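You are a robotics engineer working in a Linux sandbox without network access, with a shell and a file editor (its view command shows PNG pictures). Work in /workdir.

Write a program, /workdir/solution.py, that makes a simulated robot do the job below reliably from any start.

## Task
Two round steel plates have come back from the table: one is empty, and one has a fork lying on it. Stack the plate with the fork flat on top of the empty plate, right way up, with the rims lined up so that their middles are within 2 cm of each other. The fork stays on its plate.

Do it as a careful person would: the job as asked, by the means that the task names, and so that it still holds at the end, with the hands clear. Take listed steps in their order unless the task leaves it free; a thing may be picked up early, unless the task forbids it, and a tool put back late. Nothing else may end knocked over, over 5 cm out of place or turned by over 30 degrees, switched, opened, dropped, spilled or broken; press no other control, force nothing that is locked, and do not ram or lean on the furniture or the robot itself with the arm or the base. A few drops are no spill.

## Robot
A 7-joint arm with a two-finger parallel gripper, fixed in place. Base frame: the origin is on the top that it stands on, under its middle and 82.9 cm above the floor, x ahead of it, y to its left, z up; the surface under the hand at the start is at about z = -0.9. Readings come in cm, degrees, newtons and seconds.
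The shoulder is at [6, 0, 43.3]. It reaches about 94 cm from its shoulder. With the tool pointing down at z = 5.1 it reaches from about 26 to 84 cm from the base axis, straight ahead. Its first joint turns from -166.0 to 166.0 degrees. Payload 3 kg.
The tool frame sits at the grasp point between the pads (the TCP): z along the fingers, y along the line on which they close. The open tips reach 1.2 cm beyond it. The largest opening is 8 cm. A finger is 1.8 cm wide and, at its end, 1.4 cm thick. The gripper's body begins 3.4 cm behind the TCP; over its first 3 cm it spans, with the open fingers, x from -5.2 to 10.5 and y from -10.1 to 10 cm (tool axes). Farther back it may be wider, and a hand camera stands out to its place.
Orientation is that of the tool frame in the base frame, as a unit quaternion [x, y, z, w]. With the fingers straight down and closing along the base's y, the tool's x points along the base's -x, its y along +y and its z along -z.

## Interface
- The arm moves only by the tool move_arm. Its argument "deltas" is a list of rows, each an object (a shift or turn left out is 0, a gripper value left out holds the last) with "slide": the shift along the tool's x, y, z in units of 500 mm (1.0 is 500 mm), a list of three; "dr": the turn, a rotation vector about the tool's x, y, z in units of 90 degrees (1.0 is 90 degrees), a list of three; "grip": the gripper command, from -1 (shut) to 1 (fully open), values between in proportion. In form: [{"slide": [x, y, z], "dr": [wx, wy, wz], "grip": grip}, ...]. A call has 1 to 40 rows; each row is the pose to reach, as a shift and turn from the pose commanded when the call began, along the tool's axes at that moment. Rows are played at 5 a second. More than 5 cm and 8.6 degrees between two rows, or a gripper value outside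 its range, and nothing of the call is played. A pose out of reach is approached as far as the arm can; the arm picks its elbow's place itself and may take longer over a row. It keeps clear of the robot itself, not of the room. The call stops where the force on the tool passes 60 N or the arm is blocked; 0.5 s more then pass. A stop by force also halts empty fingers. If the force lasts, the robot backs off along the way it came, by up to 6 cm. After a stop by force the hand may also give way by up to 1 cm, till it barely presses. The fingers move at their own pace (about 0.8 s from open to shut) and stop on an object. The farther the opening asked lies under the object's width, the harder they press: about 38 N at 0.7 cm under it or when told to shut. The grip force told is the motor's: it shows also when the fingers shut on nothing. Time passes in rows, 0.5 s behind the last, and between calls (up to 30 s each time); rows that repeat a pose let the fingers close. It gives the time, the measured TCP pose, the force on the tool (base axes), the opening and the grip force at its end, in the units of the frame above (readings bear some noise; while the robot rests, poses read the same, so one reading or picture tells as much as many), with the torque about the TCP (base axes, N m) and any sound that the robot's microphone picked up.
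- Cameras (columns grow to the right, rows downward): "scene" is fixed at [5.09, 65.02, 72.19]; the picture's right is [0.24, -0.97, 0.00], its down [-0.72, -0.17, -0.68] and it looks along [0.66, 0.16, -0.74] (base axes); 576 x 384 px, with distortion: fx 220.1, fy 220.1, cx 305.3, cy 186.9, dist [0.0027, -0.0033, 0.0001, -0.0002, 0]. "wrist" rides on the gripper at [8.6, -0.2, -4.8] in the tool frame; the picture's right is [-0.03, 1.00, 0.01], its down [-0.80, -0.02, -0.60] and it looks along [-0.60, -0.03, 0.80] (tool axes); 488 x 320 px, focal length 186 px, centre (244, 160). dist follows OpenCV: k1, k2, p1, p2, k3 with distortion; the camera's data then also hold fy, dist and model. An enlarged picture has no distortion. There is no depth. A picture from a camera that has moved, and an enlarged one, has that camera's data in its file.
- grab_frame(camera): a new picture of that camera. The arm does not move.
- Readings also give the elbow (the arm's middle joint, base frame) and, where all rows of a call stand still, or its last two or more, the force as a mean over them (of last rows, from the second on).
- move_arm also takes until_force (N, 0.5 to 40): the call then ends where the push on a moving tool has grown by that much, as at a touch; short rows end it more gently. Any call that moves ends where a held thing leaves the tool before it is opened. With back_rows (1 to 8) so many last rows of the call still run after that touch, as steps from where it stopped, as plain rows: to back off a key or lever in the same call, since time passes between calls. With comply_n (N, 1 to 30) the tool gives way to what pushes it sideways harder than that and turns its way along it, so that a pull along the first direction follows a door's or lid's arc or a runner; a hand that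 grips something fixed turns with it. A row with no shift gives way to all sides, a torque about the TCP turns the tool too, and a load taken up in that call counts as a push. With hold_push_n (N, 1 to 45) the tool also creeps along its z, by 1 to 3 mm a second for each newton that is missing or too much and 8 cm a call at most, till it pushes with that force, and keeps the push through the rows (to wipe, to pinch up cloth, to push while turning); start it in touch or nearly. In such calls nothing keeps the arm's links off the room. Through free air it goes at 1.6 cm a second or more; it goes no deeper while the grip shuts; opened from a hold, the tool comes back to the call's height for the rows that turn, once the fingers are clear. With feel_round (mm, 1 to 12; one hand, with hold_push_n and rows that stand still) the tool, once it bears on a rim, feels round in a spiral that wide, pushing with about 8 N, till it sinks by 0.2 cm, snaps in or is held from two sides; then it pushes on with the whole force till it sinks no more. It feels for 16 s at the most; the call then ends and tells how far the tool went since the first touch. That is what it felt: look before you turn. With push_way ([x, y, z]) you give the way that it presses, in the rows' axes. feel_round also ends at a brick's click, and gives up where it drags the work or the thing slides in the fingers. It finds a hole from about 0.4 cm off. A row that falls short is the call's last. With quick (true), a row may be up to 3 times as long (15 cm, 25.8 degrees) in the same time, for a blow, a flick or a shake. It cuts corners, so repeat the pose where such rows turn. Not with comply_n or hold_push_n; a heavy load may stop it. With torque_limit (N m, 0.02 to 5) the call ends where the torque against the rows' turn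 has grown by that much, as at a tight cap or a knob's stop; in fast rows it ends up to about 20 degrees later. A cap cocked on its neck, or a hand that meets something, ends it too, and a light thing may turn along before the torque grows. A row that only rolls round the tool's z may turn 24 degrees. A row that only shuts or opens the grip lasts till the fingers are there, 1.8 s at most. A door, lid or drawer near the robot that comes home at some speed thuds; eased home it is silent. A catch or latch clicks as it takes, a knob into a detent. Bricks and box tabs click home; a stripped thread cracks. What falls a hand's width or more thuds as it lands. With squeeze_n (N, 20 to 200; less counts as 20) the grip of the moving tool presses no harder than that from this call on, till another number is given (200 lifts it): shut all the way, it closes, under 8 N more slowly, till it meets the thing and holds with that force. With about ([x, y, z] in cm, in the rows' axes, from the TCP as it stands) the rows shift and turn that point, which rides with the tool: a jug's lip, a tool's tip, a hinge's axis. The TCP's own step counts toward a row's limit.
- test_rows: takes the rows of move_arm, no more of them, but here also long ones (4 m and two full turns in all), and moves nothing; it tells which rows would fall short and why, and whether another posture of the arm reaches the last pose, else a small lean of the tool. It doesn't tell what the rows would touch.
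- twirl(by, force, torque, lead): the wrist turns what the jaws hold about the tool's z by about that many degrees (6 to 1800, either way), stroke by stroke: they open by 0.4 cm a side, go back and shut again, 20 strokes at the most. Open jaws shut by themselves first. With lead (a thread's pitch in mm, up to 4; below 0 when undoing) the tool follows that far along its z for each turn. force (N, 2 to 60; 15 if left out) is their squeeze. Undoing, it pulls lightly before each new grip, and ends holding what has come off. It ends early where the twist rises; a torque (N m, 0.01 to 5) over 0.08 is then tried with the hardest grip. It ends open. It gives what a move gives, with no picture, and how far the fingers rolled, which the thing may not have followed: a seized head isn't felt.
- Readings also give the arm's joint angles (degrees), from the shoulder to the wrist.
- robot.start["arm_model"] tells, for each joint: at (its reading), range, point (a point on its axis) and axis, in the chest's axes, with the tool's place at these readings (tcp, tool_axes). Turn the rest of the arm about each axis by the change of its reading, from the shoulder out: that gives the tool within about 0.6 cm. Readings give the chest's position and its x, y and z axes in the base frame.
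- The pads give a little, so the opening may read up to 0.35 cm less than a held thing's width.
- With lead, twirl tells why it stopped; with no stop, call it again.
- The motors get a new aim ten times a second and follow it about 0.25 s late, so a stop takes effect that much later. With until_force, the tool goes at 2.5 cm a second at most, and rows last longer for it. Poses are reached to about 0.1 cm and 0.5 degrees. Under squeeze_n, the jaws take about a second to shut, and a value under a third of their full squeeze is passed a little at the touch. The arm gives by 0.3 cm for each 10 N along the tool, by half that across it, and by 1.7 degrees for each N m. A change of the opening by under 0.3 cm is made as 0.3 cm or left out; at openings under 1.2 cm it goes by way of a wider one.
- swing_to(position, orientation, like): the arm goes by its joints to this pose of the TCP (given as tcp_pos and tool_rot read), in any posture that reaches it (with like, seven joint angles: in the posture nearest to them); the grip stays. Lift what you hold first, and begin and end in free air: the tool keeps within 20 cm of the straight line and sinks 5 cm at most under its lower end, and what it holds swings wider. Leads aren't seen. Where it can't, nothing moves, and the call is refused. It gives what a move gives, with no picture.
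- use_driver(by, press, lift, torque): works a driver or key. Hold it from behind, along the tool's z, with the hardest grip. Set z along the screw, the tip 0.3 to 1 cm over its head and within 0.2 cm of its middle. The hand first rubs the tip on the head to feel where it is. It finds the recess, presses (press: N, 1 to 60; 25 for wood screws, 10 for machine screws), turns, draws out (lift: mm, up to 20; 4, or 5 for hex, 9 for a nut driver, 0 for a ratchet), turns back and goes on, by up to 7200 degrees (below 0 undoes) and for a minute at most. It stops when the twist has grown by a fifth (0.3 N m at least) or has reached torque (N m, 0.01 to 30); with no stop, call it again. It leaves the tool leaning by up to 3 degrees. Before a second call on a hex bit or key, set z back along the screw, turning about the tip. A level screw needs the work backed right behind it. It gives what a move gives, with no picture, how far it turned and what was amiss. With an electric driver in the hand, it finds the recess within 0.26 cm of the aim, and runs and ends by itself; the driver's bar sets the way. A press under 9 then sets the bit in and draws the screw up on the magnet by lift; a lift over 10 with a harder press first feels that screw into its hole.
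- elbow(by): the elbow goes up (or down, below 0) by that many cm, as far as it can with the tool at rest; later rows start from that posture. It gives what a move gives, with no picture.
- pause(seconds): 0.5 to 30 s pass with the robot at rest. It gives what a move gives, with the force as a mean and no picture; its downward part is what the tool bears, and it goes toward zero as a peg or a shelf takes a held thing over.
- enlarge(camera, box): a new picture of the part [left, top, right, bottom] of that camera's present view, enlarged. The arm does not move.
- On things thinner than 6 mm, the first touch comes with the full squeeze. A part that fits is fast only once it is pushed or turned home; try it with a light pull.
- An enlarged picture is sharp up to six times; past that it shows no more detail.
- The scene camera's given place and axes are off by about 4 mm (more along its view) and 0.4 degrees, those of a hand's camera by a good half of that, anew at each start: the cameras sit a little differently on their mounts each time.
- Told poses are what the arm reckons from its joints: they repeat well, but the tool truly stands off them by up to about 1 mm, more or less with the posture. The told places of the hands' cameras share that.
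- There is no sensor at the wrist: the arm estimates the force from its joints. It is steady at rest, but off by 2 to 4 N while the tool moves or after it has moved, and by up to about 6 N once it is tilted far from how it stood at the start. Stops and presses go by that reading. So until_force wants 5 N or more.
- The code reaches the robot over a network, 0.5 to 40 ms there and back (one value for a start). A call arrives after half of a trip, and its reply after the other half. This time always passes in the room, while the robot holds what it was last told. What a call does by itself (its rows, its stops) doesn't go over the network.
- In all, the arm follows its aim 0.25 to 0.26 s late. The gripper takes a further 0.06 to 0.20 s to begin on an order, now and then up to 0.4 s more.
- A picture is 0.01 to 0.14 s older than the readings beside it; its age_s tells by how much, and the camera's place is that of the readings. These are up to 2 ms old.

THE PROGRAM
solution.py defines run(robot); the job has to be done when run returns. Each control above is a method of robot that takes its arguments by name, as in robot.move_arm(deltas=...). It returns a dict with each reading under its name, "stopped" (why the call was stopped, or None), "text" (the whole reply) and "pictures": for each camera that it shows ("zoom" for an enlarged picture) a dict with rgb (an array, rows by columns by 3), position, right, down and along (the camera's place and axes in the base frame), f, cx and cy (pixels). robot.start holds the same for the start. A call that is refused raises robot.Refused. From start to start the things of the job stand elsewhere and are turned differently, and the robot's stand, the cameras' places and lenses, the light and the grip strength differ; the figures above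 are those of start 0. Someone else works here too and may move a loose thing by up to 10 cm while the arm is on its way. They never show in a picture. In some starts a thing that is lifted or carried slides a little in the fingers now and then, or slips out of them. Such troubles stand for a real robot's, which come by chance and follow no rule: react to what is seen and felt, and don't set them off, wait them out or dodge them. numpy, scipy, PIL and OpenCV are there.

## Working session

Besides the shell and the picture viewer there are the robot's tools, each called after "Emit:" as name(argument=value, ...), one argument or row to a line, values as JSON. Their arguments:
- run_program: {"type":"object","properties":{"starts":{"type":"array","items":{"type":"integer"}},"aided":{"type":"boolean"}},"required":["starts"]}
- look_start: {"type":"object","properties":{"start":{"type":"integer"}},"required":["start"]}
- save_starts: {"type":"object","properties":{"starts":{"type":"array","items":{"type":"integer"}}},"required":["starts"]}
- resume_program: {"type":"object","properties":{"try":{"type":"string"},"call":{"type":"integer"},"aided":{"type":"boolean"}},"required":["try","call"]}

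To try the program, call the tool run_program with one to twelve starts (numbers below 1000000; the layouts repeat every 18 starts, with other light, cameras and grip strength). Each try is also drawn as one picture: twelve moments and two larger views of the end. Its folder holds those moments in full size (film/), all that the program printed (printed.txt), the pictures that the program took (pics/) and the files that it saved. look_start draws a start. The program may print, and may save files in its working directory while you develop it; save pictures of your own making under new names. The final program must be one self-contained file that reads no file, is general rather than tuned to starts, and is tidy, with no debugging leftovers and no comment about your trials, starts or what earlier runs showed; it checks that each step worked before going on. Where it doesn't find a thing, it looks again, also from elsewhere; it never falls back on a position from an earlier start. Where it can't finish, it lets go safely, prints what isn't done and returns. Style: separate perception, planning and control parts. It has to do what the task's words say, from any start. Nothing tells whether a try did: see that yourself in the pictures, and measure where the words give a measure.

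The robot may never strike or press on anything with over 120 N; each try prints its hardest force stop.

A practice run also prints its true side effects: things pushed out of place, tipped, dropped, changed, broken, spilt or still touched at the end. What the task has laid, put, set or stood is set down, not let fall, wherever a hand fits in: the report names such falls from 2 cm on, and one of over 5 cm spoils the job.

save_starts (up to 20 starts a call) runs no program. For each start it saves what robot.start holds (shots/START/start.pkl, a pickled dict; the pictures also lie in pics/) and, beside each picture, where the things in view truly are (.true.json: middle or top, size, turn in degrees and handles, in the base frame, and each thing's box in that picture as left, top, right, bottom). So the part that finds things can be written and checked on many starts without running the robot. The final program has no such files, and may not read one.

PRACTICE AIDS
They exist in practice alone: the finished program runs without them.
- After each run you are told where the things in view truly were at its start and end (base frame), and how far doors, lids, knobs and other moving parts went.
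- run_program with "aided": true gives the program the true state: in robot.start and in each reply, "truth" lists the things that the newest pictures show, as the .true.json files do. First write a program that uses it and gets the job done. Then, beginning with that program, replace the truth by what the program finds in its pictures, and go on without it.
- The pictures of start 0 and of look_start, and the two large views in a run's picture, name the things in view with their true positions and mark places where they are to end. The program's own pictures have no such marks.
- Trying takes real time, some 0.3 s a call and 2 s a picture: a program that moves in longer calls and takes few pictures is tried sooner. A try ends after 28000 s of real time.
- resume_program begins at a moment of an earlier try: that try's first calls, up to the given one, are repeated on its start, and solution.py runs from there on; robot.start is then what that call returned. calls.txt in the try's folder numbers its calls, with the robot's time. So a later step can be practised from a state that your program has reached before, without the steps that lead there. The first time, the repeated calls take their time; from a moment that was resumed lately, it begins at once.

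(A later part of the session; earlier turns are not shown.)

Emit:
run_program(
  starts=[28,30,19,10,16,32],
  aided=true,
)

```text
start 28: the program ran to its end; ended at 122 s after 94 calls; force stops 0; side effects: none; picture: runs/011_start28/film.png
truly, at the start (base frame, cm): steel plate middle [33.1, 35.0, 1.1], turned -132.0 degrees; steel plate middle [75.2, 49.9, 1.1], turned -44.0 degrees; rice tin lid middle [55.4, -2.9, 9.4], turned -175.0 degrees; rice tin middle [55.4, -2.9, 4.9], turned -175.0 degrees; rice cooker plug middle [78.7, -12.0, 20.9], turned -132.0 degrees; rice cooker lid middle [76.5, 8.1, 17.6], turned -132.0 degrees; small tea tin lid middle [68.0, -15.2, 4.9], turned -146.0 degrees; red gas valve middle [54.9, -29.0, 19.7], turned to 0.0 degrees (shut 90.0, open 0.0); lump of jaggery middle [44.0, -8.9, 1.6], turned -173.0 degrees; tea pan middle [49.9, 11.8, 4.8], turned -132.0 degrees; lump of jaggery middle [40.7, -6.9, 1.6], turned -162.0 degrees; small tea tin middle [68.0, -15.2, 2.6], turned -146.0 degrees; jaggery bowl middle [41.4, -9.5, 1.7], turned 172.0 degrees; lump of jaggery middle [42.1, -12.1, 1.5], turned -175.0 degrees; rice cooker heat dial middle [68.3, 15.4, 5.1], turned to 210.0 degrees (shut 210.0, open 0.0); lump of jaggery middle [38.8, -10.1, 1.8], turned -175.0 degrees
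truly, at the end (base frame, cm): steel plate middle [77.2, 49.5, 2.8], turned -126.0 degrees; steel plate middle [77.1, 49.5, 1.1], turned -47.0 degrees; fork middle [77.2, 49.6, 3.1], turned -125.0 degrees; small steel bowl middle [58.0, 33.0, 1.9], turned -130.0 degrees; blender speed dial middle [88.1, 35.3, 8.4], turned to 0.0 degrees (shut 0.0, open 120.0); kitchen spray bottle middle [97.6, 51.9, 11.1], turned -171.0 degrees; kitchen spray bottle trigger middle [100.6, 52.3, 17.9], turned to -0.0 degrees (shut 0.0, open 20.0); sponge middle [67.9, 82.9, 1.5]; blender jug middle [93.3, 27.3, 25.2], turned -132.0 degrees; dish cloth middle [90.0, 70.3, 0.0], its own corners [[89.3, 86.9, 0.0], [73.8, 70.4, 0.1], [90.4, 54.6, 0.0], [105.9, 71.1, 0.0]], 100% lying open; blender lid middle [95.0, 29.1, 36.1], turned -132.0 degrees; blender middle [95.0, 29.1, 7.4], turned -132.0 degrees; tea strainer middle [43.0, 22.0, 2.3], turned -132.0 degrees
truly, parts that move: red gas valve turns from 90 (shut) to 0 (open) degrees: 0 at the start, 0 to 0 on the way, 0 at the end; rice cooker heat dial turns from 210 (shut) to 0 (open) degrees: 210 at the start, 210 to 210 on the way, 210 at the end; blender speed dial turns from 0 (shut) to 120 (open) degrees: 0 at the start, 0 to 0 on the way, 0 at the end; kitchen spray bottle trigger turns from 0 (shut) to 20 (open) degrees: -0 at the start, -0 to -0 on the way, -0 at the end
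DROP 7.5 a [68.4, 53.4, 3.7] -129 4 | b [75.2, 49.9, 1.1] -44 0 | f [68.5, 53.5, 3.9] -128 4 0.26
Setback: the plate slipped out of the fingers.
The plates are stacked: middles 0.0 cm apart, tilt 0.2 degrees.
TRUE [0.1 0.  1.7] tilt 0 fork [0.  0.1 0.3]

start 30: the program ran to its end; ended at 175 s after 114 calls; force stops 0; side effects: none; picture: runs/011_start30/film.png
truly, at the start (base frame, cm): steel plate middle [32.9, 23.9, 0.6], turned -138.0 degrees; steel plate middle [75.5, 32.8, 0.6], turned -55.0 degrees; fork middle [32.9, 23.9, 0.8], turned -138.0 degrees; tea strainer middle [41.3, 9.9, 1.9], turned -138.0 degrees; small steel bowl middle [60.0, 20.6, 1.4], turned -93.0 degrees; tea pan middle [49.5, 0.4, 4.3], turned -142.0 degrees; steel tumbler middle [29.6, -3.9, 3.9], turned -138.0 degrees; top left drawer unit drawer middle [55.9, 28.0, -13.6], slid to 0.0 (shut 0.0, open 47.5); rice cooker heat dial middle [65.8, 0.6, 4.6], turned to 210.0 degrees (shut 210.0, open 0.0)
truly, at the end (base frame, cm): steel plate middle [75.6, 32.7, 2.3], turned 154.0 degrees; steel plate middle [75.7, 32.7, 0.6], turned -56.0 degrees; fork middle [75.7, 32.9, 2.5], turned 150.0 degrees; small steel bowl middle [60.0, 20.6, 1.4], turned -93.0 degrees; sponge middle [68.6, 62.6, 1.0]; blender speed dial middle [87.6, 18.1, 7.8], turned to 0.0 degrees (shut 0.0, open 120.0); dish cloth middle [93.3, 52.7, -0.6], its own corners [[94.5, 69.3, -0.6], [77.3, 54.6, -0.4], [92.0, 37.0, -0.6], [109.3, 51.8, -0.5]], 100% lying open; top left drawer unit drawer middle [55.9, 28.0, -13.6], slid to 0.0 (shut 0.0, open 47.5); blender jug middle [91.9, 9.5, 24.6], turned -138.0 degrees; rice cooker heat dial middle [65.8, 0.6, 4.6], turned to 210.0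 degrees (shut 210.0, open 0.0); tea pan middle [49.5, 0.4, 4.3], turned -142.0 degrees; blender middle [93.8, 11.2, 6.9], turned -138.0 degrees
truly, parts that move: top left drawer unit drawer slides from 0 (shut) to 475 (open) mm: 0 at the start, 0 to 0 on the way, 0 at the end; rice cooker heat dial turns from 210 (shut) to 0 (open) degrees: 210 at the start, 210 to 210 on the way, 210 at the end; blender speed dial turns from 0 (shut) to 120 (open) degrees: 0 at the start, 0 to 0 on the way, 0 at the end; second left drawer unit drawer slides from 0 (shut) to 475 (open) mm: 0 at the start, 0 to 0 on the way, 0 at the end; top sink unit drawer slides from 0 (shut) to 475 (open) mm: 0 at the start, 0 to 0 on the way, 0 at the end; blender drive turns from 0 (shut) to 180 (open) degrees: -0 at the start, -0 to -0 on the way, -0 at the end; kitchen spray bottle trigger turns from 0 (shut) to 20 (open) degrees: -0 at the start, -0 to -0 on the way, -0 at the end
DROP 15.4 a [65.9, 44.8, 2.5] -129 11 | b [75.5, 32.8, 0.6] -55 0 | f [61.9, 49.1, 1.6] -135 11 0.0
Setback: the plate slipped out of the fingers.
The plates are stacked: middles 0.1 cm apart, tilt 2.1 degrees.
TRUE [-0.1  0.   1.7] tilt 1 fork [0.1 0.2 0.2]

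start 19: the program ran to its end; ended at 138 s after 95 calls; force stops 0; side effects: none; picture: runs/011_start19/film.png
truly, at the start (base frame, cm): steel plate middle [31.4, 33.1, 1.0], turned -134.0 degrees; steel plate middle [73.7, 43.8, 1.0], turned 48.0 degrees; small steel bowl middle [56.0, 31.9, 1.8], turned -96.0 degrees; rice cooker heat dial middle [66.0, 12.5, 4.9], turned to 210.0 degrees (shut 210.0, open 0.0); tea pan middle [48.7, 8.9, 4.7], turned -149.0 degrees; tea strainer middle [42.7, 20.7, 2.2], turned -127.0 degrees; blender speed dial middle [86.4, 31.7, 8.2], turned to 0.0 degrees (shut 0.0, open 120.0); rice cooker lid middle [74.0, 4.9, 17.5], turned -134.0 degrees; top left drawer unit drawer middle [54.0, 39.0, -13.2], slid to 0.0 (shut 0.0, open 47.5); fork middle [31.4, 33.1, 1.2], turned -134.0 degrees; blender jug middle [91.4, 23.5, 25.0], turned -134.0 degrees; rice cooker middle [74.0, 4.8, 7.4], turned -134.0 degrees; blender middle [93.1, 25.3, 7.2], turned -134.0 degrees; steel tumbler middle [31.2, 5.7, 4.3], turned -122.0 degrees; sponge middle [67.4, 71.7, 1.4]
truly, at the end (base frame, cm): steel plate middle [73.8, 43.7, 2.7], turned -160.0 degrees; steel plate middle [73.7, 43.8, 1.0], turned 48.0 degrees; fork middle [74.1, 44.5, 2.9], turned -156.0 degrees; small steel bowl middle [56.0, 31.9, 1.8], turned -96.0 degrees; sponge middle [67.4, 71.7, 1.4]; blender speed dial middle [86.4, 31.7, 8.2], turned to 0.0 degrees (shut 0.0, open 120.0); top left drawer unit drawer middle [54.0, 39.0, -13.2], slid to 0.0 (shut 0.0, open 47.5); blender jug middle [91.4, 23.5, 25.0], turned -134.0 degrees; dish cloth middle [89.3, 66.7, -0.2], its own corners [[89.2, 83.3, -0.2], [73.1, 67.2, -0.1], [89.3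, 50.9, -0.2], [105.3, 67.0, -0.1]], 100% lying open; kitchen spray bottle middle [100.8, 51.8, 11.0], turned -158.0 degrees; rice cooker heat dial middle [66.0, 12.5, 4.9], turned to 210.0 degrees (shut 210.0, open 0.0); kitchen spray bottle trigger middle [103.7, 53.0, 17.8], turned to -0.0 degrees (shut 0.0, open 20.0); tea strainer middle [42.7, 20.7, 2.2], turned -127.0 degrees; blender middle [93.1, 25.3, 7.2], turned -134.0 degrees; tea pan middle [48.7, 8.9, 4.7], turned -149.0 degrees
truly, parts that move: rice cooker heat dial turns from 210 (shut) to 0 (open) degrees: 210 at the start, 210 to 210 on the way, 210 at the end; blender speed dial turns from 0 (shut) to 120 (open) degrees: 0 at the start, 0 to 0 on the way, 0 at the end; top left drawer unit drawer slides from 0 (shut) to 475 (open) mm: 0 at the start, 0 to 0 on the way, 0 at the end; kitchen spray bottle trigger turns from 0 (shut) to 20 (open) degrees: -0 at the start, -0 to -0 on the way, -0 at the end; blender drive turns from 0 (shut) to 180 (open) degrees: -0 at the start, -0 to -0 on the way, -0 at the end; second left drawer unit drawer slides from 0 (shut) to 475 (open) mm: 0 at the start, 0 to 0 on the way, 0 at the end; top sink unit drawer slides from 0 (shut) to 475 (open) mm: 0 at the start, 0 to 0 on the way, 0 at the end
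DROP 16.6 a [59.6, 52.5, 2.7] -118 10 | b [73.7, 43.8, 1.0] 48 0 | f [59.1, 52.8, 2.9] -118 10 0.0
Setback: the plate slipped out of the fingers.
The plates are stacked: middles 0.0 cm apart, tilt 1.1 degrees.
TRUE [ 0.1 -0.1  1.7] tilt 1 fork [0.3 0.8 0.2]

start 10: the program ran to its end; ended at 139 s after 98 calls; force stops 0; side effects: none; picture: runs/011_start10/film.png
truly, at the start (base frame, cm): steel plate middle [33.1, 35.0, 1.1], turned -132.0 degrees; steel plate middle [75.2, 49.9, 1.1], turned -44.0 degrees; fork middle [33.1, 35.0, 1.4], turned -132.0 degrees; steel tumbler middle [32.4, 10.6, 4.5], turned -113.0 degrees; tea strainer middle [43.0, 22.0, 2.3], turned -132.0 degrees
truly, at the end (base frame, cm): steel plate middle [75.9, 49.7, 2.8], turned -128.0 degrees; steel plate middle [75.9, 49.7, 1.1], turned -44.0 degrees; fork middle [74.8, 49.1, 3.1], turned -119.0 degrees; small steel bowl middle [58.0, 33.0, 1.9], turned -130.0 degrees; blender speed dial middle [88.1, 35.3, 8.4], turned to 0.0 degrees (shut 0.0, open 120.0); kitchen spray bottle middle [97.6, 51.9, 11.1], turned -171.0 degrees; sponge middle [67.9, 82.9, 1.5]; dish cloth middle [90.0, 70.3, 0.0], its own corners [[89.3, 86.9, 0.0], [73.8, 70.4, 0.1], [90.4, 54.6, 0.0], [105.9, 71.1, 0.0]], 100% lying open; blender middle [95.0, 29.1, 7.4], turned -132.0 degrees; tea strainer middle [43.0, 22.0, 2.3], turned -132.0 degrees
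truly, parts that move: rice cooker heat dial turns from 210 (shut) to 0 (open) degrees: 210 at the start, 210 to 210 on the way, 210 at the end; blender speed dial turns from 0 (shut) to 120 (open) degrees: 0 at the start, 0 to 0 on the way, 0 at the end
DROP 22.0 a [50.5, 54.5, 1.1] -127 0 | b [75.9, 49.8, 1.1] -44 0 | f [47.8, 54.3, 1.4] -119 0 0.0
Setback: the plate slipped out of the fingers.
The plates are stacked: middles 0.0 cm apart, tilt 0.1 degrees.
TRUE [0.  0.  1.7] tilt 0 fork [-1.1 -0.6  0.3]

start 16: the program ran to its end; ended at 104 s after 75 calls; force stops 0; side effects: none; picture: runs/011_start16/film.png
truly, at the start (base frame, cm): steel plate middle [29.9, 34.7, 0.3], turned -131.0 degrees; steel plate middle [67.6, 49.1, 0.3], turned -69.0 degrees; fork middle [29.9, 34.7, 0.5], turned -131.0 degrees; tea strainer middle [40.0, 21.7, 1.5], turned -131.0 degrees; small steel bowl middle [55.6, 33.5, 1.0], turned -170.0 degrees; tea pan middle [48.7, 12.1, 3.9], turned -131.0 degrees; steel tumbler middle [32.2, 7.0, 3.6], turned -125.0 degrees; rice tin lid middle [49.4, -3.5, 8.5], turned -139.0 degrees; steel tumbler middle [27.0, -3.1, 3.6], turned -142.0 degrees; top left drawer unit drawer middle [52.3, 41.5, -13.9], slid to 0.0 (shut 0.0, open 47.5); rice tin middle [49.4, -3.5, 4.0], turned -139.0 degrees
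truly, at the end (base frame, cm): steel plate middle [67.6, 49.1, 2.0], turned -137.0 degrees; steel plate middle [67.6, 49.1, 0.3], turned -69.0 degrees; fork middle [67.5, 49.2, 2.2], turned -136.0 degrees; small steel bowl middle [55.6, 33.5, 1.0], turned -170.0 degrees; sponge middle [67.0, 77.1, 0.6]; blender speed dial middle [84.9, 35.4, 7.5], turned to 0.0 degrees (shut 0.0, open 120.0); top left drawer unit drawer middle [52.3, 41.5, -13.9], slid to 0.0 (shut 0.0, open 47.5); dish cloth middle [86.5, 70.5, -0.9], its own corners [[85.7, 87.1, -0.9], [70.3, 70.4, -0.8], [87.1, 54.7, -0.9], [102.4, 71.4, -0.8]], 100% lying open; tea pan middle [48.7, 12.1, 3.9], turned -131.0 degrees; rice cooker heat dial middle [65.3, 15.4, 4.2], turned to 210.0 degrees (shut 210.0, open 0.0); tea strainer middle [40.0, 21.7, 1.5], turned -131.0 degrees; blender jug middle [90.2, 27.4, 24.3], turned -131.0 degrees; kitchen spray bottle trigger middle [99.0, 52.0, 17.0], turned to -0.0 degrees (shut 0.0, open 20.0)
truly, parts that move: top left drawer unit drawer slides from 0 (shut) to 475 (open) mm: 0 at the start, 0 to 0 on the way, 0 at the end; blender speed dial turns from 0 (shut) to 120 (open) degrees: 0 at the start, 0 to 0 on the way, 0 at the end; rice cooker heat dial turns from 210 (shut) to 0 (open) degrees: 210 at the start, 210 to 210 on the way, 210 at the end; kitchen spray bottle trigger turns from 0 (shut) to 20 (open) degrees: -0 at the start, -0 to -0 on the way, -0 at the end; second left drawer unit drawer slides from 0 (shut) to 475 (open) mm: 0 at the start, 0 to 0 on the way, 0 at the end; top sink unit drawer slides from 0 (shut) to 475 (open) mm: 0 at the start, 0 to 0 on the way, 0 at the end
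DROP 9.2 a [62.4, 56.5, 2.8] -131 0 | b [67.6, 49.0, 0.3] -69 0 | f [62.3, 56.6, 3.0] -130 0 0.0
Setback: the plate slipped out of the fingers.
The plates are stacked: middles 0.1 cm apart, tilt 0.2 degrees.
TRUE [0.  0.  1.7] tilt 0 fork [-0.1  0.1  0.2]

start 32: the program ran to its end; ended at 111 s after 76 calls; force stops 0; side effects: none; picture: runs/011_start32/film.png
truly, at the start (base frame, cm): steel plate middle [52.8, 5.3, 0.8], turned -174.0 degrees; steel plate middle [92.5, -6.8, 0.8], turned -4.0 degrees; fork middle [52.8, 5.3, 1.1], turned -174.0 degrees; tea strainer middle [51.4, -10.9, 1.9], turned -174.0 degrees; steel tumbler middle [33.7, -15.2, 4.2], turned -174.0 degrees; small steel bowl middle [69.1, -5.5, 1.6], turned -145.0 degrees; tea pan middle [51.0, -24.0, 4.5], turned 169.0 degrees
truly, at the end (base frame, cm): steel plate middle [92.6, -6.5, 2.5], turned -32.0 degrees; steel plate middle [92.7, -6.4, 0.8], turned -4.0 degrees; fork middle [93.2, -6.3, 2.7], turned -33.0 degrees; blender speed dial middle [93.6, -31.6, 8.0], turned to 0.0 degrees (shut 0.0, open 120.0); small steel bowl middle [69.1, -5.5, 1.6], turned -145.0 degrees; blender jug middle [92.0, -41.0, 24.8], turned -174.0 degrees; rice cooker heat dial middle [65.6, -32.9, 4.8], turned to 210.0 degrees (shut 210.0, open 0.0); blender lid middle [94.5, -40.8, 35.8], turned -174.0 degrees; blender middle [94.5, -40.8, 7.1], turned -174.0 degrees; rice cooker lid middle [66.7, -43.9, 17.3], turned -174.0 degrees; tea pan middle [51.0, -24.0, 4.5], turned 169.0 degrees; kitchen spray bottle middle [113.2, -26.0, 10.8], turned -173.0 degrees; kitchen spray bottle trigger middle [116.3, -25.7, 17.6], turned to -0.0 degrees (shut 0.0, open 20.0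); rice cooker middle [66.7, -43.9, 7.2], turned -174.0 degrees; top left drawer unit drawer middle [73.8, -5.0, -13.3], slid to 0.0 (shut 0.0, open 47.5); tea strainer middle [51.4, -10.9, 1.9], turned -174.0 degrees
truly, parts that move: blender speed dial turns from 0 (shut) to 120 (open) degrees: 0 at the start, 0 to 0 on the way, 0 at the end; rice cooker heat dial turns from 210 (shut) to 0 (open) degrees: 210 at the start, 210 to 210 on the way, 210 at the end; top left drawer unit drawer slides from 0 (shut) to 475 (open) mm: 0 at the start, 0 to 0 on the way, 0 at the end; second left drawer unit drawer slides from 0 (shut) to 475 (open) mm: 0 at the start, 0 to 0 on the way, 0 at the end; kitchen spray bottle trigger turns from 0 (shut) to 20 (open) degrees: -0 at the start, -0 to -0 on the way, -0 at the end; top sink unit drawer slides from 0 (shut) to 475 (open) mm: 0 at the start, 0 to 0 on the way, 0 at the end
DROP 5.2 a [91.6, -2.6, 3.0] -115 6 | b [92.5, -6.8, 0.8] -4 0 | f [91.8, -2.9, 3.2] -117 6 0.0
Setback: the plate slipped out of the fingers.
The plates are stacked: middles 0.1 cm apart, tilt 0.8 degrees.
TRUE [-0.1 -0.1  1.7] tilt 1 fork [0.6 0.2 0.2]
```

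```bash
cd /workdir && cat dev/core.py dev/spy.py > solution.py; du -sh runs; df -h . | tail -1
```

```text
1.2G	runs
/dev/vda        252G  2.6G   79G   4% /
```

Emit:
run_program(
  starts=[108,109,110,111,112,113,114,115,116],
)

```text
start 108: the program ran to its end; ended at 61 s after 48 calls; force stops 0; side effects: none; picture: runs/012_start108/film.png
truly, at the start (base frame, cm): steel plate middle [33.2, 36.9, 0.3], turned -131.0 degrees; steel plate middle [72.2, 51.2, 0.3], turned -63.0 degrees; tea strainer middle [43.4, 24.2, 1.5], turned -131.0 degrees; tea pan middle [53.7, 14.7, 4.0], turned -134.0 degrees; steel tumbler middle [31.3, 14.3, 3.7], turned -121.0 degrees; rice tin lid middle [58.3, -2.6, 8.6], turned -80.0 degrees; rice cooker heat dial middle [68.8, 18.1, 4.3], turned to 210.0 degrees (shut 210.0, open 0.0); steel tumbler middle [30.5, -0.4, 3.7], turned -119.0 degrees; rice tin middle [58.3, -2.6, 4.1], turned -80.0 degrees; small steel bowl middle [55.5, 36.0, 1.1], turned -117.0 degrees; lump of jaggery middle [41.4, -4.9, 0.8], turned -139.0 degrees; rice cooker lid middle [77.2, 10.9, 16.8], turned -131.0 degrees; lump of jaggery middle [45.2, -5.5, 0.7], turned -150.0 degrees; fork middle [33.2, 36.9, 0.6], turned -131.0 degrees; jaggery bowl middle [43.1, -7.1, 0.9], turned -165.0 degrees; lump of jaggery middle [40.9, -8.6, 1.0], turned -152.0 degrees
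truly, at the end (base frame, cm): steel plate middle [72.2, 51.2, 2.0], turned -131.0 degrees; steel plate middle [72.2, 51.2, 0.3], turned -63.0 degrees; fork middle [72.2, 51.3, 2.3], turned -131.0 degrees; small steel bowl middle [55.5, 36.0, 1.1], turned -117.0 degrees; sponge middle [71.0, 80.1, 0.7]; blender speed dial middle [88.2, 38.3, 7.6], turned to 0.0 degrees (shut 0.0, open 120.0); top left drawer unit drawer middle [55.5, 44.0, -13.8], slid to 0.0 (shut 0.0, open 47.5); kitchen spray bottle trigger middle [100.1, 58.3, 17.1], turned to -0.0 degrees (shut 0.0, open 20.0); tea pan middle [53.7, 14.7, 4.0], turned -134.0 degrees; rice cooker heat dial middle [68.8, 18.1, 4.3], turned to 210.0 degrees (shut 210.0, open 0.0); tea strainer middle [43.4, 24.2, 1.5], turned -131.0 degrees; dish cloth middle [89.4, 73.4, -0.8], its own corners [[88.4, 90.0, -0.8], [73.2, 73.1, -0.7], [90.1, 57.7, -0.8], [105.3, 74.5, -0.8]], 100% lying open; blender jug middle [93.6, 30.4, 24.4], turned -131.0 degrees; kitchen spray bottle middle [100.0, 55.2, 10.3], turned -91.0 degrees
truly, parts that move: rice cooker heat dial turns from 210 (shut) to 0 (open) degrees: 210 at the start, 210 to 210 on the way, 210 at the end; blender speed dial turns from 0 (shut) to 120 (open) degrees: 0 at the start, 0 to 0 on the way, 0 at the end; top left drawer unit drawer slides from 0 (shut) to 475 (open) mm: 0 at the start, 0 to 0 on the way, 0 at the end; second left drawer unit drawer slides from 0 (shut) to 475 (open) mm: 0 at the start, 0 to 0 on the way, 0 at the end; kitchen spray bottle trigger turns from 0 (shut) to 20 (open) degrees: -0 at the start, -0 to -0 on the way, -0 at the end; top sink unit drawer slides from 0 (shut) to 475 (open) mm: 0 at the start, 0 to 0 on the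 way, 0 at the end
The plates are stacked: middles 0.0 cm apart, tilt 0.9 degrees.

start 109: the program ran to its end; ended at 61 s after 45 calls; force stops 0; side effects: none; picture: runs/012_start109/film.png
truly, at the start (base frame, cm): steel plate middle [31.4, 33.1, 1.0], turned -134.0 degrees; steel plate middle [73.7, 43.8, 1.0], turned 48.0 degrees; tea pan middle [48.7, 8.9, 4.7], turned -149.0 degrees; rice cooker heat dial middle [66.0, 12.5, 4.9], turned to 210.0 degrees (shut 210.0, open 0.0); rice cooker lid middle [74.0, 4.9, 17.5], turned -134.0 degrees; tea strainer middle [42.7, 20.7, 2.2], turned -127.0 degrees; rice cooker middle [74.0, 4.8, 7.4], turned -134.0 degrees; small steel bowl middle [56.0, 31.9, 1.8], turned -96.0 degrees; steel tumbler middle [31.2, 5.7, 4.3], turned -122.0 degrees; rice tin lid middle [54.9, -16.5, 9.3], turned -88.0 degrees; rice cooker plug middle [75.5, -15.2, 20.7], turned -134.0 degrees; rice tin middle [54.9, -16.5, 4.7], turned -88.0 degrees; lump of jaggery middle [43.3, -13.7, 1.4], turned -141.0 degrees; small tea tin lid middle [65.7, -16.8, 4.8], turned -93.0 degrees; rice cooker cord middle [75.8, -11.4, 5.1]; lump of jaggery middle [39.5, -13.8, 1.5], turned -130.0 degrees
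truly, at the end (base frame, cm): steel plate middle [73.7, 43.8, 2.7], turned -133.0 degrees; steel plate middle [73.8, 43.8, 1.0], turned 48.0 degrees; fork middle [73.8, 43.7, 2.9], turned -133.0 degrees; small steel bowl middle [56.0, 31.9, 1.8], turned -96.0 degrees; sponge middle [67.4, 71.7, 1.4]; blender speed dial middle [86.4, 31.7, 8.2], turned to 0.0 degrees (shut 0.0, open 120.0); top left drawer unit drawer middle [54.0, 39.0, -13.2], slid to 0.0 (shut 0.0, open 47.5); dish cloth middle [89.3, 66.7, -0.2], its own corners [[89.2, 83.3, -0.2], [73.1, 67.2, -0.1], [89.3, 50.9, -0.2], [105.3, 67.0, -0.1]], 100% lying open; kitchen spray bottle middle [100.8, 51.8, 11.0], turned -158.0 degrees; rice cooker heat dial middle [66.0, 12.5, 4.9], turned to 210.0 degrees (shut 210.0, open 0.0); blender middle [93.1, 25.3, 7.2], turned -134.0 degrees; tea strainer middle [42.7, 20.7, 2.2], turned -127.0 degrees; tea pan middle [48.7, 8.9, 4.7], turned -149.0 degrees
truly, parts that move: rice cooker heat dial turns from 210 (shut) to 0 (open) degrees: 210 at the start, 210 to 210 on the way, 210 at the end; blender speed dial turns from 0 (shut) to 120 (open) degrees: 0 at the start, 0 to 0 on the way, 0 at the end; blender drive turns from 0 (shut) to 180 (open) degrees: -0 at the start, -0 to -0 on the way, -0 at the end; top left drawer unit drawer slides from 0 (shut) to 475 (open) mm: 0 at the start, 0 to 0 on the way, 0 at the end; second left drawer unit drawer slides from 0 (shut) to 475 (open) mm: 0 at the start, 0 to 0 on the way, 0 at the end
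The plates are stacked: middles 0.1 cm apart, tilt 1.5 degrees.

start 110: the program ran to its end; ended at 59 s after 42 calls; force stops 0; side effects: none; picture: runs/012_start110/film.png
truly, at the start (base frame, cm): steel plate middle [34.0, 30.8, 0.6], turned -138.0 degrees; steel plate middle [72.2, 44.0, 0.6], turned 28.0 degrees; fork middle [34.0, 30.8, 0.8], turned -138.0 degrees; tea strainer middle [45.2, 18.6, 1.7], turned -135.0 degrees; small steel bowl middle [56.3, 32.1, 1.3], turned 170.0 degrees; steel tumbler middle [31.4, 3.9, 3.9], turned -125.0 degrees
truly, at the end (base frame, cm): steel plate middle [71.8, 44.2, 2.3], turned -137.0 degrees; steel plate middle [71.9, 44.2, 0.6], turned 28.0 degrees; fork middle [71.9, 44.2, 2.5], turned -137.0 degrees; sponge middle [70.9, 66.4, 0.9]; small steel bowl middle [56.3, 32.1, 1.3], turned 170.0 degrees; top left drawer unit drawer middle [57.1, 35.0, -13.6], slid to 0.0 (shut 0.0, open 47.5); blender speed dial middle [88.8, 25.2, 7.8], turned to 0.0 degrees (shut 0.0, open 120.0); dish cloth middle [94.4, 59.8, -0.6], its own corners [[95.6, 76.4, -0.6], [78.3, 61.6, -0.5], [93.1, 44.1, -0.6], [110.4, 58.9, -0.5]], 100% lying open
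truly, parts that move: blender speed dial turns from 0 (shut) to 120 (open) degrees: 0 at the start, 0 to 0 on the way, 0 at the end; rice cooker heat dial turns from 210 (shut) to 0 (open) degrees: 210 at the start, 210 to 210 on the way, 210 at the end; top left drawer unit drawer slides from 0 (shut) to 475 (open) mm: 0 at the start, 0 to 0 on the way, 0 at the end; second left drawer unit drawer slides from 0 (shut) to 475 (open) mm: 0 at the start, 0 to 0 on the way, 0 at the end
The plates are stacked: middles 0.0 cm apart, tilt 0.7 degrees.

start 111: the program ran to its end; ended at 60 s after 44 calls; force stops 0; side effects: none; picture: runs/012_start111/film.png
truly, at the start (base frame, cm): steel plate middle [38.5, 36.2, 0.8], turned -137.0 degrees; steel plate middle [71.6, 47.0, 0.8], turned -42.0 degrees; fork middle [38.5, 36.2, 1.1], turned -137.0 degrees; steel tumbler middle [35.6, 8.4, 4.2], turned -137.0 degrees; tea strainer middle [47.2, 22.5, 1.8], turned -137.0 degrees
truly, at the end (base frame, cm): steel plate middle [71.5, 47.1, 2.5], turned -135.0 degrees; steel plate middle [71.5, 47.1, 0.8], turned -42.0 degrees; fork middle [71.6, 47.0, 2.7], turned -135.0 degrees; sponge middle [75.1, 75.0, 1.2]; top left drawer unit drawer middle [61.5, 40.7, -13.3], slid to 0.0 (shut 0.0, open 47.5); blender speed dial middle [93.3, 31.4, 8.0], turned to 0.0 degrees (shut 0.0, open 120.0); tea pan middle [52.3, 10.6, 4.5], turned -144.0 degrees
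truly, parts that move: rice cooker heat dial turns from 210 (shut) to 0 (open) degrees: 210 at the start, 210 to 210 on the way, 210 at the end; blender speed dial turns from 0 (shut) to 120 (open) degrees: 0 at the start, 0 to 0 on the way, 0 at the end; top left drawer unit drawer slides from 0 (shut) to 475 (open) mm: 0 at the start, 0 to 0 on the way, 0 at the end; second left drawer unit drawer slides from 0 (shut) to 475 (open) mm: 0 at the start, 0 to 0 on the way, 0 at the end
The plates are stacked: middles 0.0 cm apart, tilt 0.4 degrees.

start 112: the program ran to its end; ended at 51 s after 42 calls; force stops 0; side effects: none; picture: runs/012_start112/film.png
truly, at the start (base frame, cm): steel plate middle [31.6, 23.3, 0.9], turned -138.0 degrees; steel plate middle [68.6, 35.2, 0.9], turned 135.0 degrees; fork middle [31.6, 23.3, 1.1], turned -138.0 degrees; small steel bowl middle [55.1, 17.4, 1.6], turned -95.0 degrees; tea strainer middle [40.1, 9.4, 1.8], turned -138.0 degrees; tea pan middle [49.8, -1.7, 4.5], turned -139.0 degrees
truly, at the end (base frame, cm): steel plate middle [68.6, 35.3, 2.6], turned -136.0 degrees; steel plate middle [68.6, 35.2, 0.9], turned 135.0 degrees; fork middle [68.6, 35.3, 2.8], turned -136.0 degrees; sponge middle [69.4, 62.5, 1.2]; small steel bowl middle [55.1, 17.4, 1.6], turned -95.0 degrees; dish cloth middle [92.0, 52.3, -0.3], its own corners [[93.2, 68.8, -0.3], [75.9, 54.1, -0.2], [90.7, 36.6, -0.3], [108.0, 51.3, -0.3]], 100% lying open; blender speed dial middle [86.4, 17.7, 8.1], turned to 0.0 degrees (shut 0.0, open 120.0); top left drawer unit drawer middle [54.6, 27.4, -13.3], slid to 0.0 (shut 0.0, open 47.5); dish brush middle [86.0, 78.0, 1.6], turned -134.0 degrees
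truly, parts that move: blender speed dial turns from 0 (shut) to 120 (open) degrees: 0 at the start, 0 to 0 on the way, 0 at the end; rice cooker heat dial turns from 210 (shut) to 0 (open) degrees: 210 at the start, 210 to 210 on the way, 210 at the end; kitchen spray bottle trigger turns from 0 (shut) to 20 (open) degrees: -0 at the start, -0 to -0 on the way, -0 at the end; blender drive turns from 0 (shut) to 180 (open) degrees: -0 at the start, -0 to -0 on the way, -0 at the end; top left drawer unit drawer slides from 0 (shut) to 475 (open) mm: 0 at the start, 0 to 0 on the way, 0 at the end; second left drawer unit drawer slides from 0 (shut) to 475 (open) mm: 0 at the start, 0 to 0 on the way, 0 at the end; top sink unit drawer slides from 0 (shut) to 475 (open) mm: 0 at the start, 0 to 0 on the way, 0 at the end; second sink unit drawer slides from 0 (shut) to 475 (open) mm: 0 at the start, 0 to 0 on the way, 0 at the end
The plates are stacked: middles 0.1 cm apart, tilt 0.2 degrees.

start 113: the program ran to its end; ended at 59 s after 45 calls; force stops 0; side effects: none; picture: runs/012_start113/film.png
truly, at the start (base frame, cm): steel plate middle [30.8, 30.3, 0.5], turned -135.0 degrees; steel plate middle [68.2, 38.2, 0.5], turned 140.0 degrees; rice tin lid middle [47.8, -15.9, 8.7], turned -175.0 degrees; tea pan middle [50.0, 4.2, 4.1], turned -127.0 degrees; rice cooker lid middle [72.6, 1.0, 17.0], turned -135.0 degrees; rice tin middle [47.8, -15.9, 4.2], turned -175.0 degrees; rice cooker heat dial middle [64.8, 8.8, 4.4], turned to 210.0 degrees (shut 210.0, open 0.0); steel tumbler middle [30.7, 3.2, 3.8], turned -147.0 degrees; rice cooker plug middle [73.6, -19.2, 20.2], turned -135.0 degrees; tea strainer middle [39.9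, 16.8, 1.5], turned -135.0 degrees; rice cooker middle [72.6, 1.0, 6.8], turned -135.0 degrees; lump of jaggery middle [34.9, -14.3, 0.8], turned -121.0 degrees; small tea tin lid middle [64.2, -20.5, 4.2], turned -142.0 degrees; lump of jaggery middle [36.3, -17.8, 0.7], turned -123.0 degrees; steel tumbler middle [24.7, -7.2, 3.8], turned -130.0 degrees; jaggery bowl middle [33.8, -16.8, 1.0], turned -135.0 degrees
truly, at the end (base frame, cm): steel plate middle [68.1, 38.2, 2.1], turned -135.0 degrees; steel plate middle [68.2, 38.2, 0.5], turned 140.0 degrees; fork middle [68.1, 38.2, 2.4], turned -135.0 degrees; small steel bowl middle [52.0, 26.0, 1.2], turned -135.0 degrees; sponge middle [68.8, 70.7, 0.8]; blender speed dial middle [85.7, 27.5, 7.7], turned to 0.0 degrees (shut 0.0, open 120.0); top left drawer unit drawer middle [53.5, 35.6, -13.7], slid to 0.0 (shut 0.0, open 47.5); dish cloth middle [89.5, 62.4, -0.7], its own corners [[89.8, 79.0, -0.7], [73.4, 63.3, -0.6], [89.1, 46.6, -0.7], [105.5, 62.2, -0.6]], 100% lying open; blender jug middle [90.5, 19.2, 24.5], turned -135.0 degrees; rice cooker heat dial middle [64.8, 8.8, 4.4], turned to 210.0 degrees (shut 210.0, open 0.0); blender lid middle [92.2, 20.9, 35.4], turned -135.0 degrees; tea strainer middle [39.9, 16.8, 1.5], turned -135.0 degrees
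truly, parts that move: rice cooker heat dial turns from 210 (shut) to 0 (open) degrees: 210 at the start, 210 to 210 on the way, 210 at the end; blender speed dial turns from 0 (shut) to 120 (open) degrees: 0 at the start, 0 to 0 on the way, 0 at the end; blender drive turns from 0 (shut) to 180 (open) degrees: -0 at the start, -0 to -0 on the way, -0 at the end; top left drawer unit drawer slides from 0 (shut) to 475 (open) mm: 0 at the start, 0 to 0 on the way, 0 at the end; second left drawer unit drawer slides from 0 (shut) to 475 (open) mm: 0 at the start, 0 to 0 on the way, 0 at the end; top sink unit drawer slides from 0 (shut) to 475 (open) mm: 0 at the start, 0 to 0 on the way, 0 at the end
The plates are stacked: middles 0.0 cm apart, tilt 0.7 degrees.

start 114: the program ran to its end; ended at 60 s after 45 calls; force stops 0; side effects: none; picture: runs/012_start114/film.png
truly, at the start (base frame, cm): steel plate middle [29.3, 23.4, 0.7], turned -139.0 degrees; steel plate middle [66.7, 39.7, 0.7], turned 42.0 degrees; rice tin lid middle [49.7, -16.4, 9.0], turned -101.0 degrees; rice cooker lid middle [69.3, -8.4, 17.2], turned -139.0 degrees; rice tin middle [49.7, -16.4, 4.4], turned -101.0 degrees; rice cooker heat dial middle [62.0, -0.1, 4.6], turned to 210.0 degrees (shut 210.0, open 0.0); rice cooker middle [69.3, -8.4, 7.1], turned -139.0 degrees; tea pan middle [43.3, -1.6, 4.4], turned -139.0 degrees; small tea tin lid middle [56.1, -29.6, 4.5], turned -139.0 degrees; rice cooker cord middle [69.8, -24.8, 4.8]; small tea tin middle [56.1, -29.6, 2.2], turned -139.0 degrees; lump of jaggery middle [35.6, -21.3, 1.0], turned -96.0 degrees; lump of jaggery middle [32.8, -18.9, 1.1], turned -94.0 degrees; steel tumbler middle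 [28.3, -4.1, 4.0], turned -119.0 degrees; jaggery bowl middle [33.0, -21.6, 1.2], turned -108.0 degrees; tea strainer middle [37.7, 9.4, 1.8], turned -139.0 degrees
truly, at the end (base frame, cm): steel plate middle [66.7, 39.7, 2.4], turned -125.0 degrees; steel plate middle [66.7, 39.7, 0.7], turned 42.0 degrees; fork middle [66.8, 39.8, 2.6], turned -124.0 degrees; sponge middle [75.8, 64.9, 1.1]; small steel bowl middle [53.2, 17.9, 1.5], turned -83.0 degrees; dish cloth middle [90.0, 51.9, -0.5], its own corners [[91.3, 68.4, -0.5], [73.9, 53.8, -0.4], [88.5, 36.2, -0.5], [105.9, 50.8, -0.4]], 100% lying open; top left drawer unit drawer middle [52.4, 27.4, -13.5], slid to 0.0 (shut 0.0, open 47.5); blender speed dial middle [84.0, 17.3, 7.9], turned to 0.0 degrees (shut 0.0, open 120.0)
truly, parts that move: rice cooker heat dial turns from 210 (shut) to 0 (open) degrees: 210 at the start, 210 to 210 on the way, 210 at the end; blender speed dial turns from 0 (shut) to 120 (open) degrees: 0 at the start, 0 to 0 on the way, 0 at the end; kitchen spray bottle trigger turns from 0 (shut) to 20 (open) degrees: -0 at the start, -0 to -0 on the way, -0 at the end; blender drive turns from 0 (shut) to 180 (open) degrees: -0 at the start, -0 to -0 on the way, -0 at the end; top left drawer unit drawer slides from 0 (shut) to 475 (open) mm: 0 at the start, 0 to 0 on the way, 0 at the end; second left drawer unit drawer slides from 0 (shut) to 475 (open) mm: 0 at the start, 0 to 0 on the way, 0 at the end; top sink unit drawer slides from 0 (shut) to 475 (open) mm: 0 at the start, 0 to 0 on the way, 0 at the end; second sink unit drawer slides from 0 (shut) to 475 (open) mm: 0 at the start, 0 to 0 on the way, 0 at the end
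The plates are stacked: middles 0.1 cm apart, tilt 1.0 degrees.

start 115: the program ran to its end; ended at 55 s after 42 calls; force stops 0; side effects: none; picture: runs/012_start115/film.png
truly, at the start (base frame, cm): steel plate middle [31.5, 33.0, 0.4], turned -134.0 degrees; steel plate middle [65.7, 47.4, 0.4], turned 51.0 degrees; fork middle [31.5, 33.0, 0.7], turned -134.0 degrees; tea strainer middle [40.9, 19.7, 1.7], turned -134.0 degrees; small steel bowl middle [54.4, 30.4, 1.2], turned -168.0 degrees; steel tumbler middle [32.3, 4.6, 3.8], turned -156.0 degrees; tea pan middle [48.8, 9.5, 4.1], turned -132.0 degrees; top left drawer unit drawer middle [54.2, 38.7, -13.7], slid to 0.0 (shut 0.0, open 47.5); steel tumbler middle [26.6, -4.1, 3.8], turned -165.0 degrees
truly, at the end (base frame, cm): steel plate middle [65.7, 47.4, 2.1], turned -131.0 degrees; steel plate middle [65.7, 47.4, 0.4], turned 51.0 degrees; fork middle [65.8, 47.4, 2.4], turned -131.0 degrees; small steel bowl middle [54.4, 30.4, 1.2], turned -168.0 degrees; sponge middle [72.8, 74.3, 0.8]; top left drawer unit drawer middle [54.2, 38.7, -13.7], slid to 0.0 (shut 0.0, open 47.5); blender speed dial middle [86.5, 31.2, 7.7], turned to 0.0 degrees (shut 0.0, open 120.0); dish cloth middle [89.7, 66.2, -0.7], its own corners [[89.6, 82.8, -0.7], [73.5, 66.8, -0.6], [89.5, 50.4, -0.7], [105.6, 66.4, -0.7]], 100% lying open
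truly, parts that move: top left drawer unit drawer slides from 0 (shut) to 475 (open) mm: 0 at the start, 0 to 0 on the way, 0 at the end; blender speed dial turns from 0 (shut) to 120 (open) degrees: 0 at the start, 0 to 0 on the way, 0 at the end; rice cooker heat dial turns from 210 (shut) to 0 (open) degrees: 210 at the start, 210 to 210 on the way, 210 at the end; second left drawer unit drawer slides from 0 (shut) to 475 (open) mm: 0 at the start, 0 to 0 on the way, 0 at the end; top sink unit drawer slides from 0 (shut) to 475 (open) mm: 0 at the start, 0 to 0 on the way, 0 at the end
The plates are stacked: middles 0.1 cm apart, tilt 0.4 degrees.

start 116: the program ran to its end; ended at 55 s after 42 calls; force stops 0; side effects: none; picture: runs/012_start116/film.png
truly, at the start (base frame, cm): steel plate middle [38.2, 32.1, 0.4], turned -136.0 degrees; steel plate middle [77.2, 41.1, 0.4], turned -113.0 degrees; tea pan middle [54.5, 7.2, 4.0], turned -135.0 degrees; tea strainer middle [47.2, 18.5, 1.5], turned -136.0 degrees; rice tin lid middle [55.0, -10.4, 8.6], turned -178.0 degrees; rice cooker heat dial middle [72.0, 10.1, 4.3], turned to 210.0 degrees (shut 210.0, open 0.0); rice cooker lid middle [79.6, 2.2, 16.9], turned -136.0 degrees; steel tumbler middle [32.6, 7.4, 3.7], turned -96.0 degrees; rice tin middle [55.0, -10.4, 4.1], turned -178.0 degrees; small steel bowl middle [58.2, 30.4, 1.1], turned -107.0 degrees; rice cooker middle [79.7, 2.2, 6.7], turned -136.0 degrees; steel tumbler middle [30.9, -3.5, 3.7], turned -136.0 degrees; lump of jaggery middle [42.8, -11.3, 0.8], turned -119.0 degrees; fork middle [38.2, 32.1, 0.6], turned -136.0 degrees; rice cooker plug middle [80.3, -17.9, 20.1], turned -136.0 degrees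; lump of jaggery middle [44.4, -14.7, 0.7], turned -121.0 degrees
truly, at the end (base frame, cm): steel plate middle [77.3, 41.1, 2.0], turned -137.0 degrees; steel plate middle [77.3, 41.1, 0.4], turned -113.0 degrees; fork middle [77.4, 41.6, 2.3], turned -133.0 degrees; small steel bowl middle [58.2, 30.4, 1.1], turned -107.0 degrees; sponge middle [74.7, 70.6, 0.7]; blender speed dial middle [93.1, 28.6, 7.6], turned to 0.0 degrees (shut 0.0, open 120.0); top left drawer unit drawer middle [61.1, 37.1, -13.8], slid to 0.0 (shut 0.0, open 47.5); rice cooker heat dial middle [72.0, 10.1, 4.3], turned to 210.0 degrees (shut 210.0, open 0.0); kitchen spray bottle middle [105.8, 47.5, 10.3], turned 178.0 degrees; blender jug middle [97.8, 20.2, 24.4], turned -136.0 degrees; tea strainer middle [47.2, 18.5, 1.5], turned -136.0 degrees; dish cloth middle [97.5, 63.4, -0.8], its own corners [[98.0, 80.0, -0.8], [81.3, 64.6, -0.7], [96.8, 47.6, -0.8], [113.4, 63.0, -0.8]], 100% lying open; tea pan middle [54.5, 7.2, 4.0], turned -135.0 degrees
truly, parts that move: rice cooker heat dial turns from 210 (shut) to 0 (open) degrees: 210 at the start, 210 to 210 on the way, 210 at the end; blender speed dial turns from 0 (shut) to 120 (open) degrees: 0 at the start, 0 to 0 on the way, 0 at the end; top left drawer unit drawer slides from 0 (shut) to 475 (open) mm: 0 at the start, 0 to 0 on the way, 0 at the end; second left drawer unit drawer slides from 0 (shut) to 475 (open) mm: 0 at the start, 0 to 0 on the way, 0 at the end
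The plates are stacked: middles 0.1 cm apart, tilt 0.4 degrees.
```

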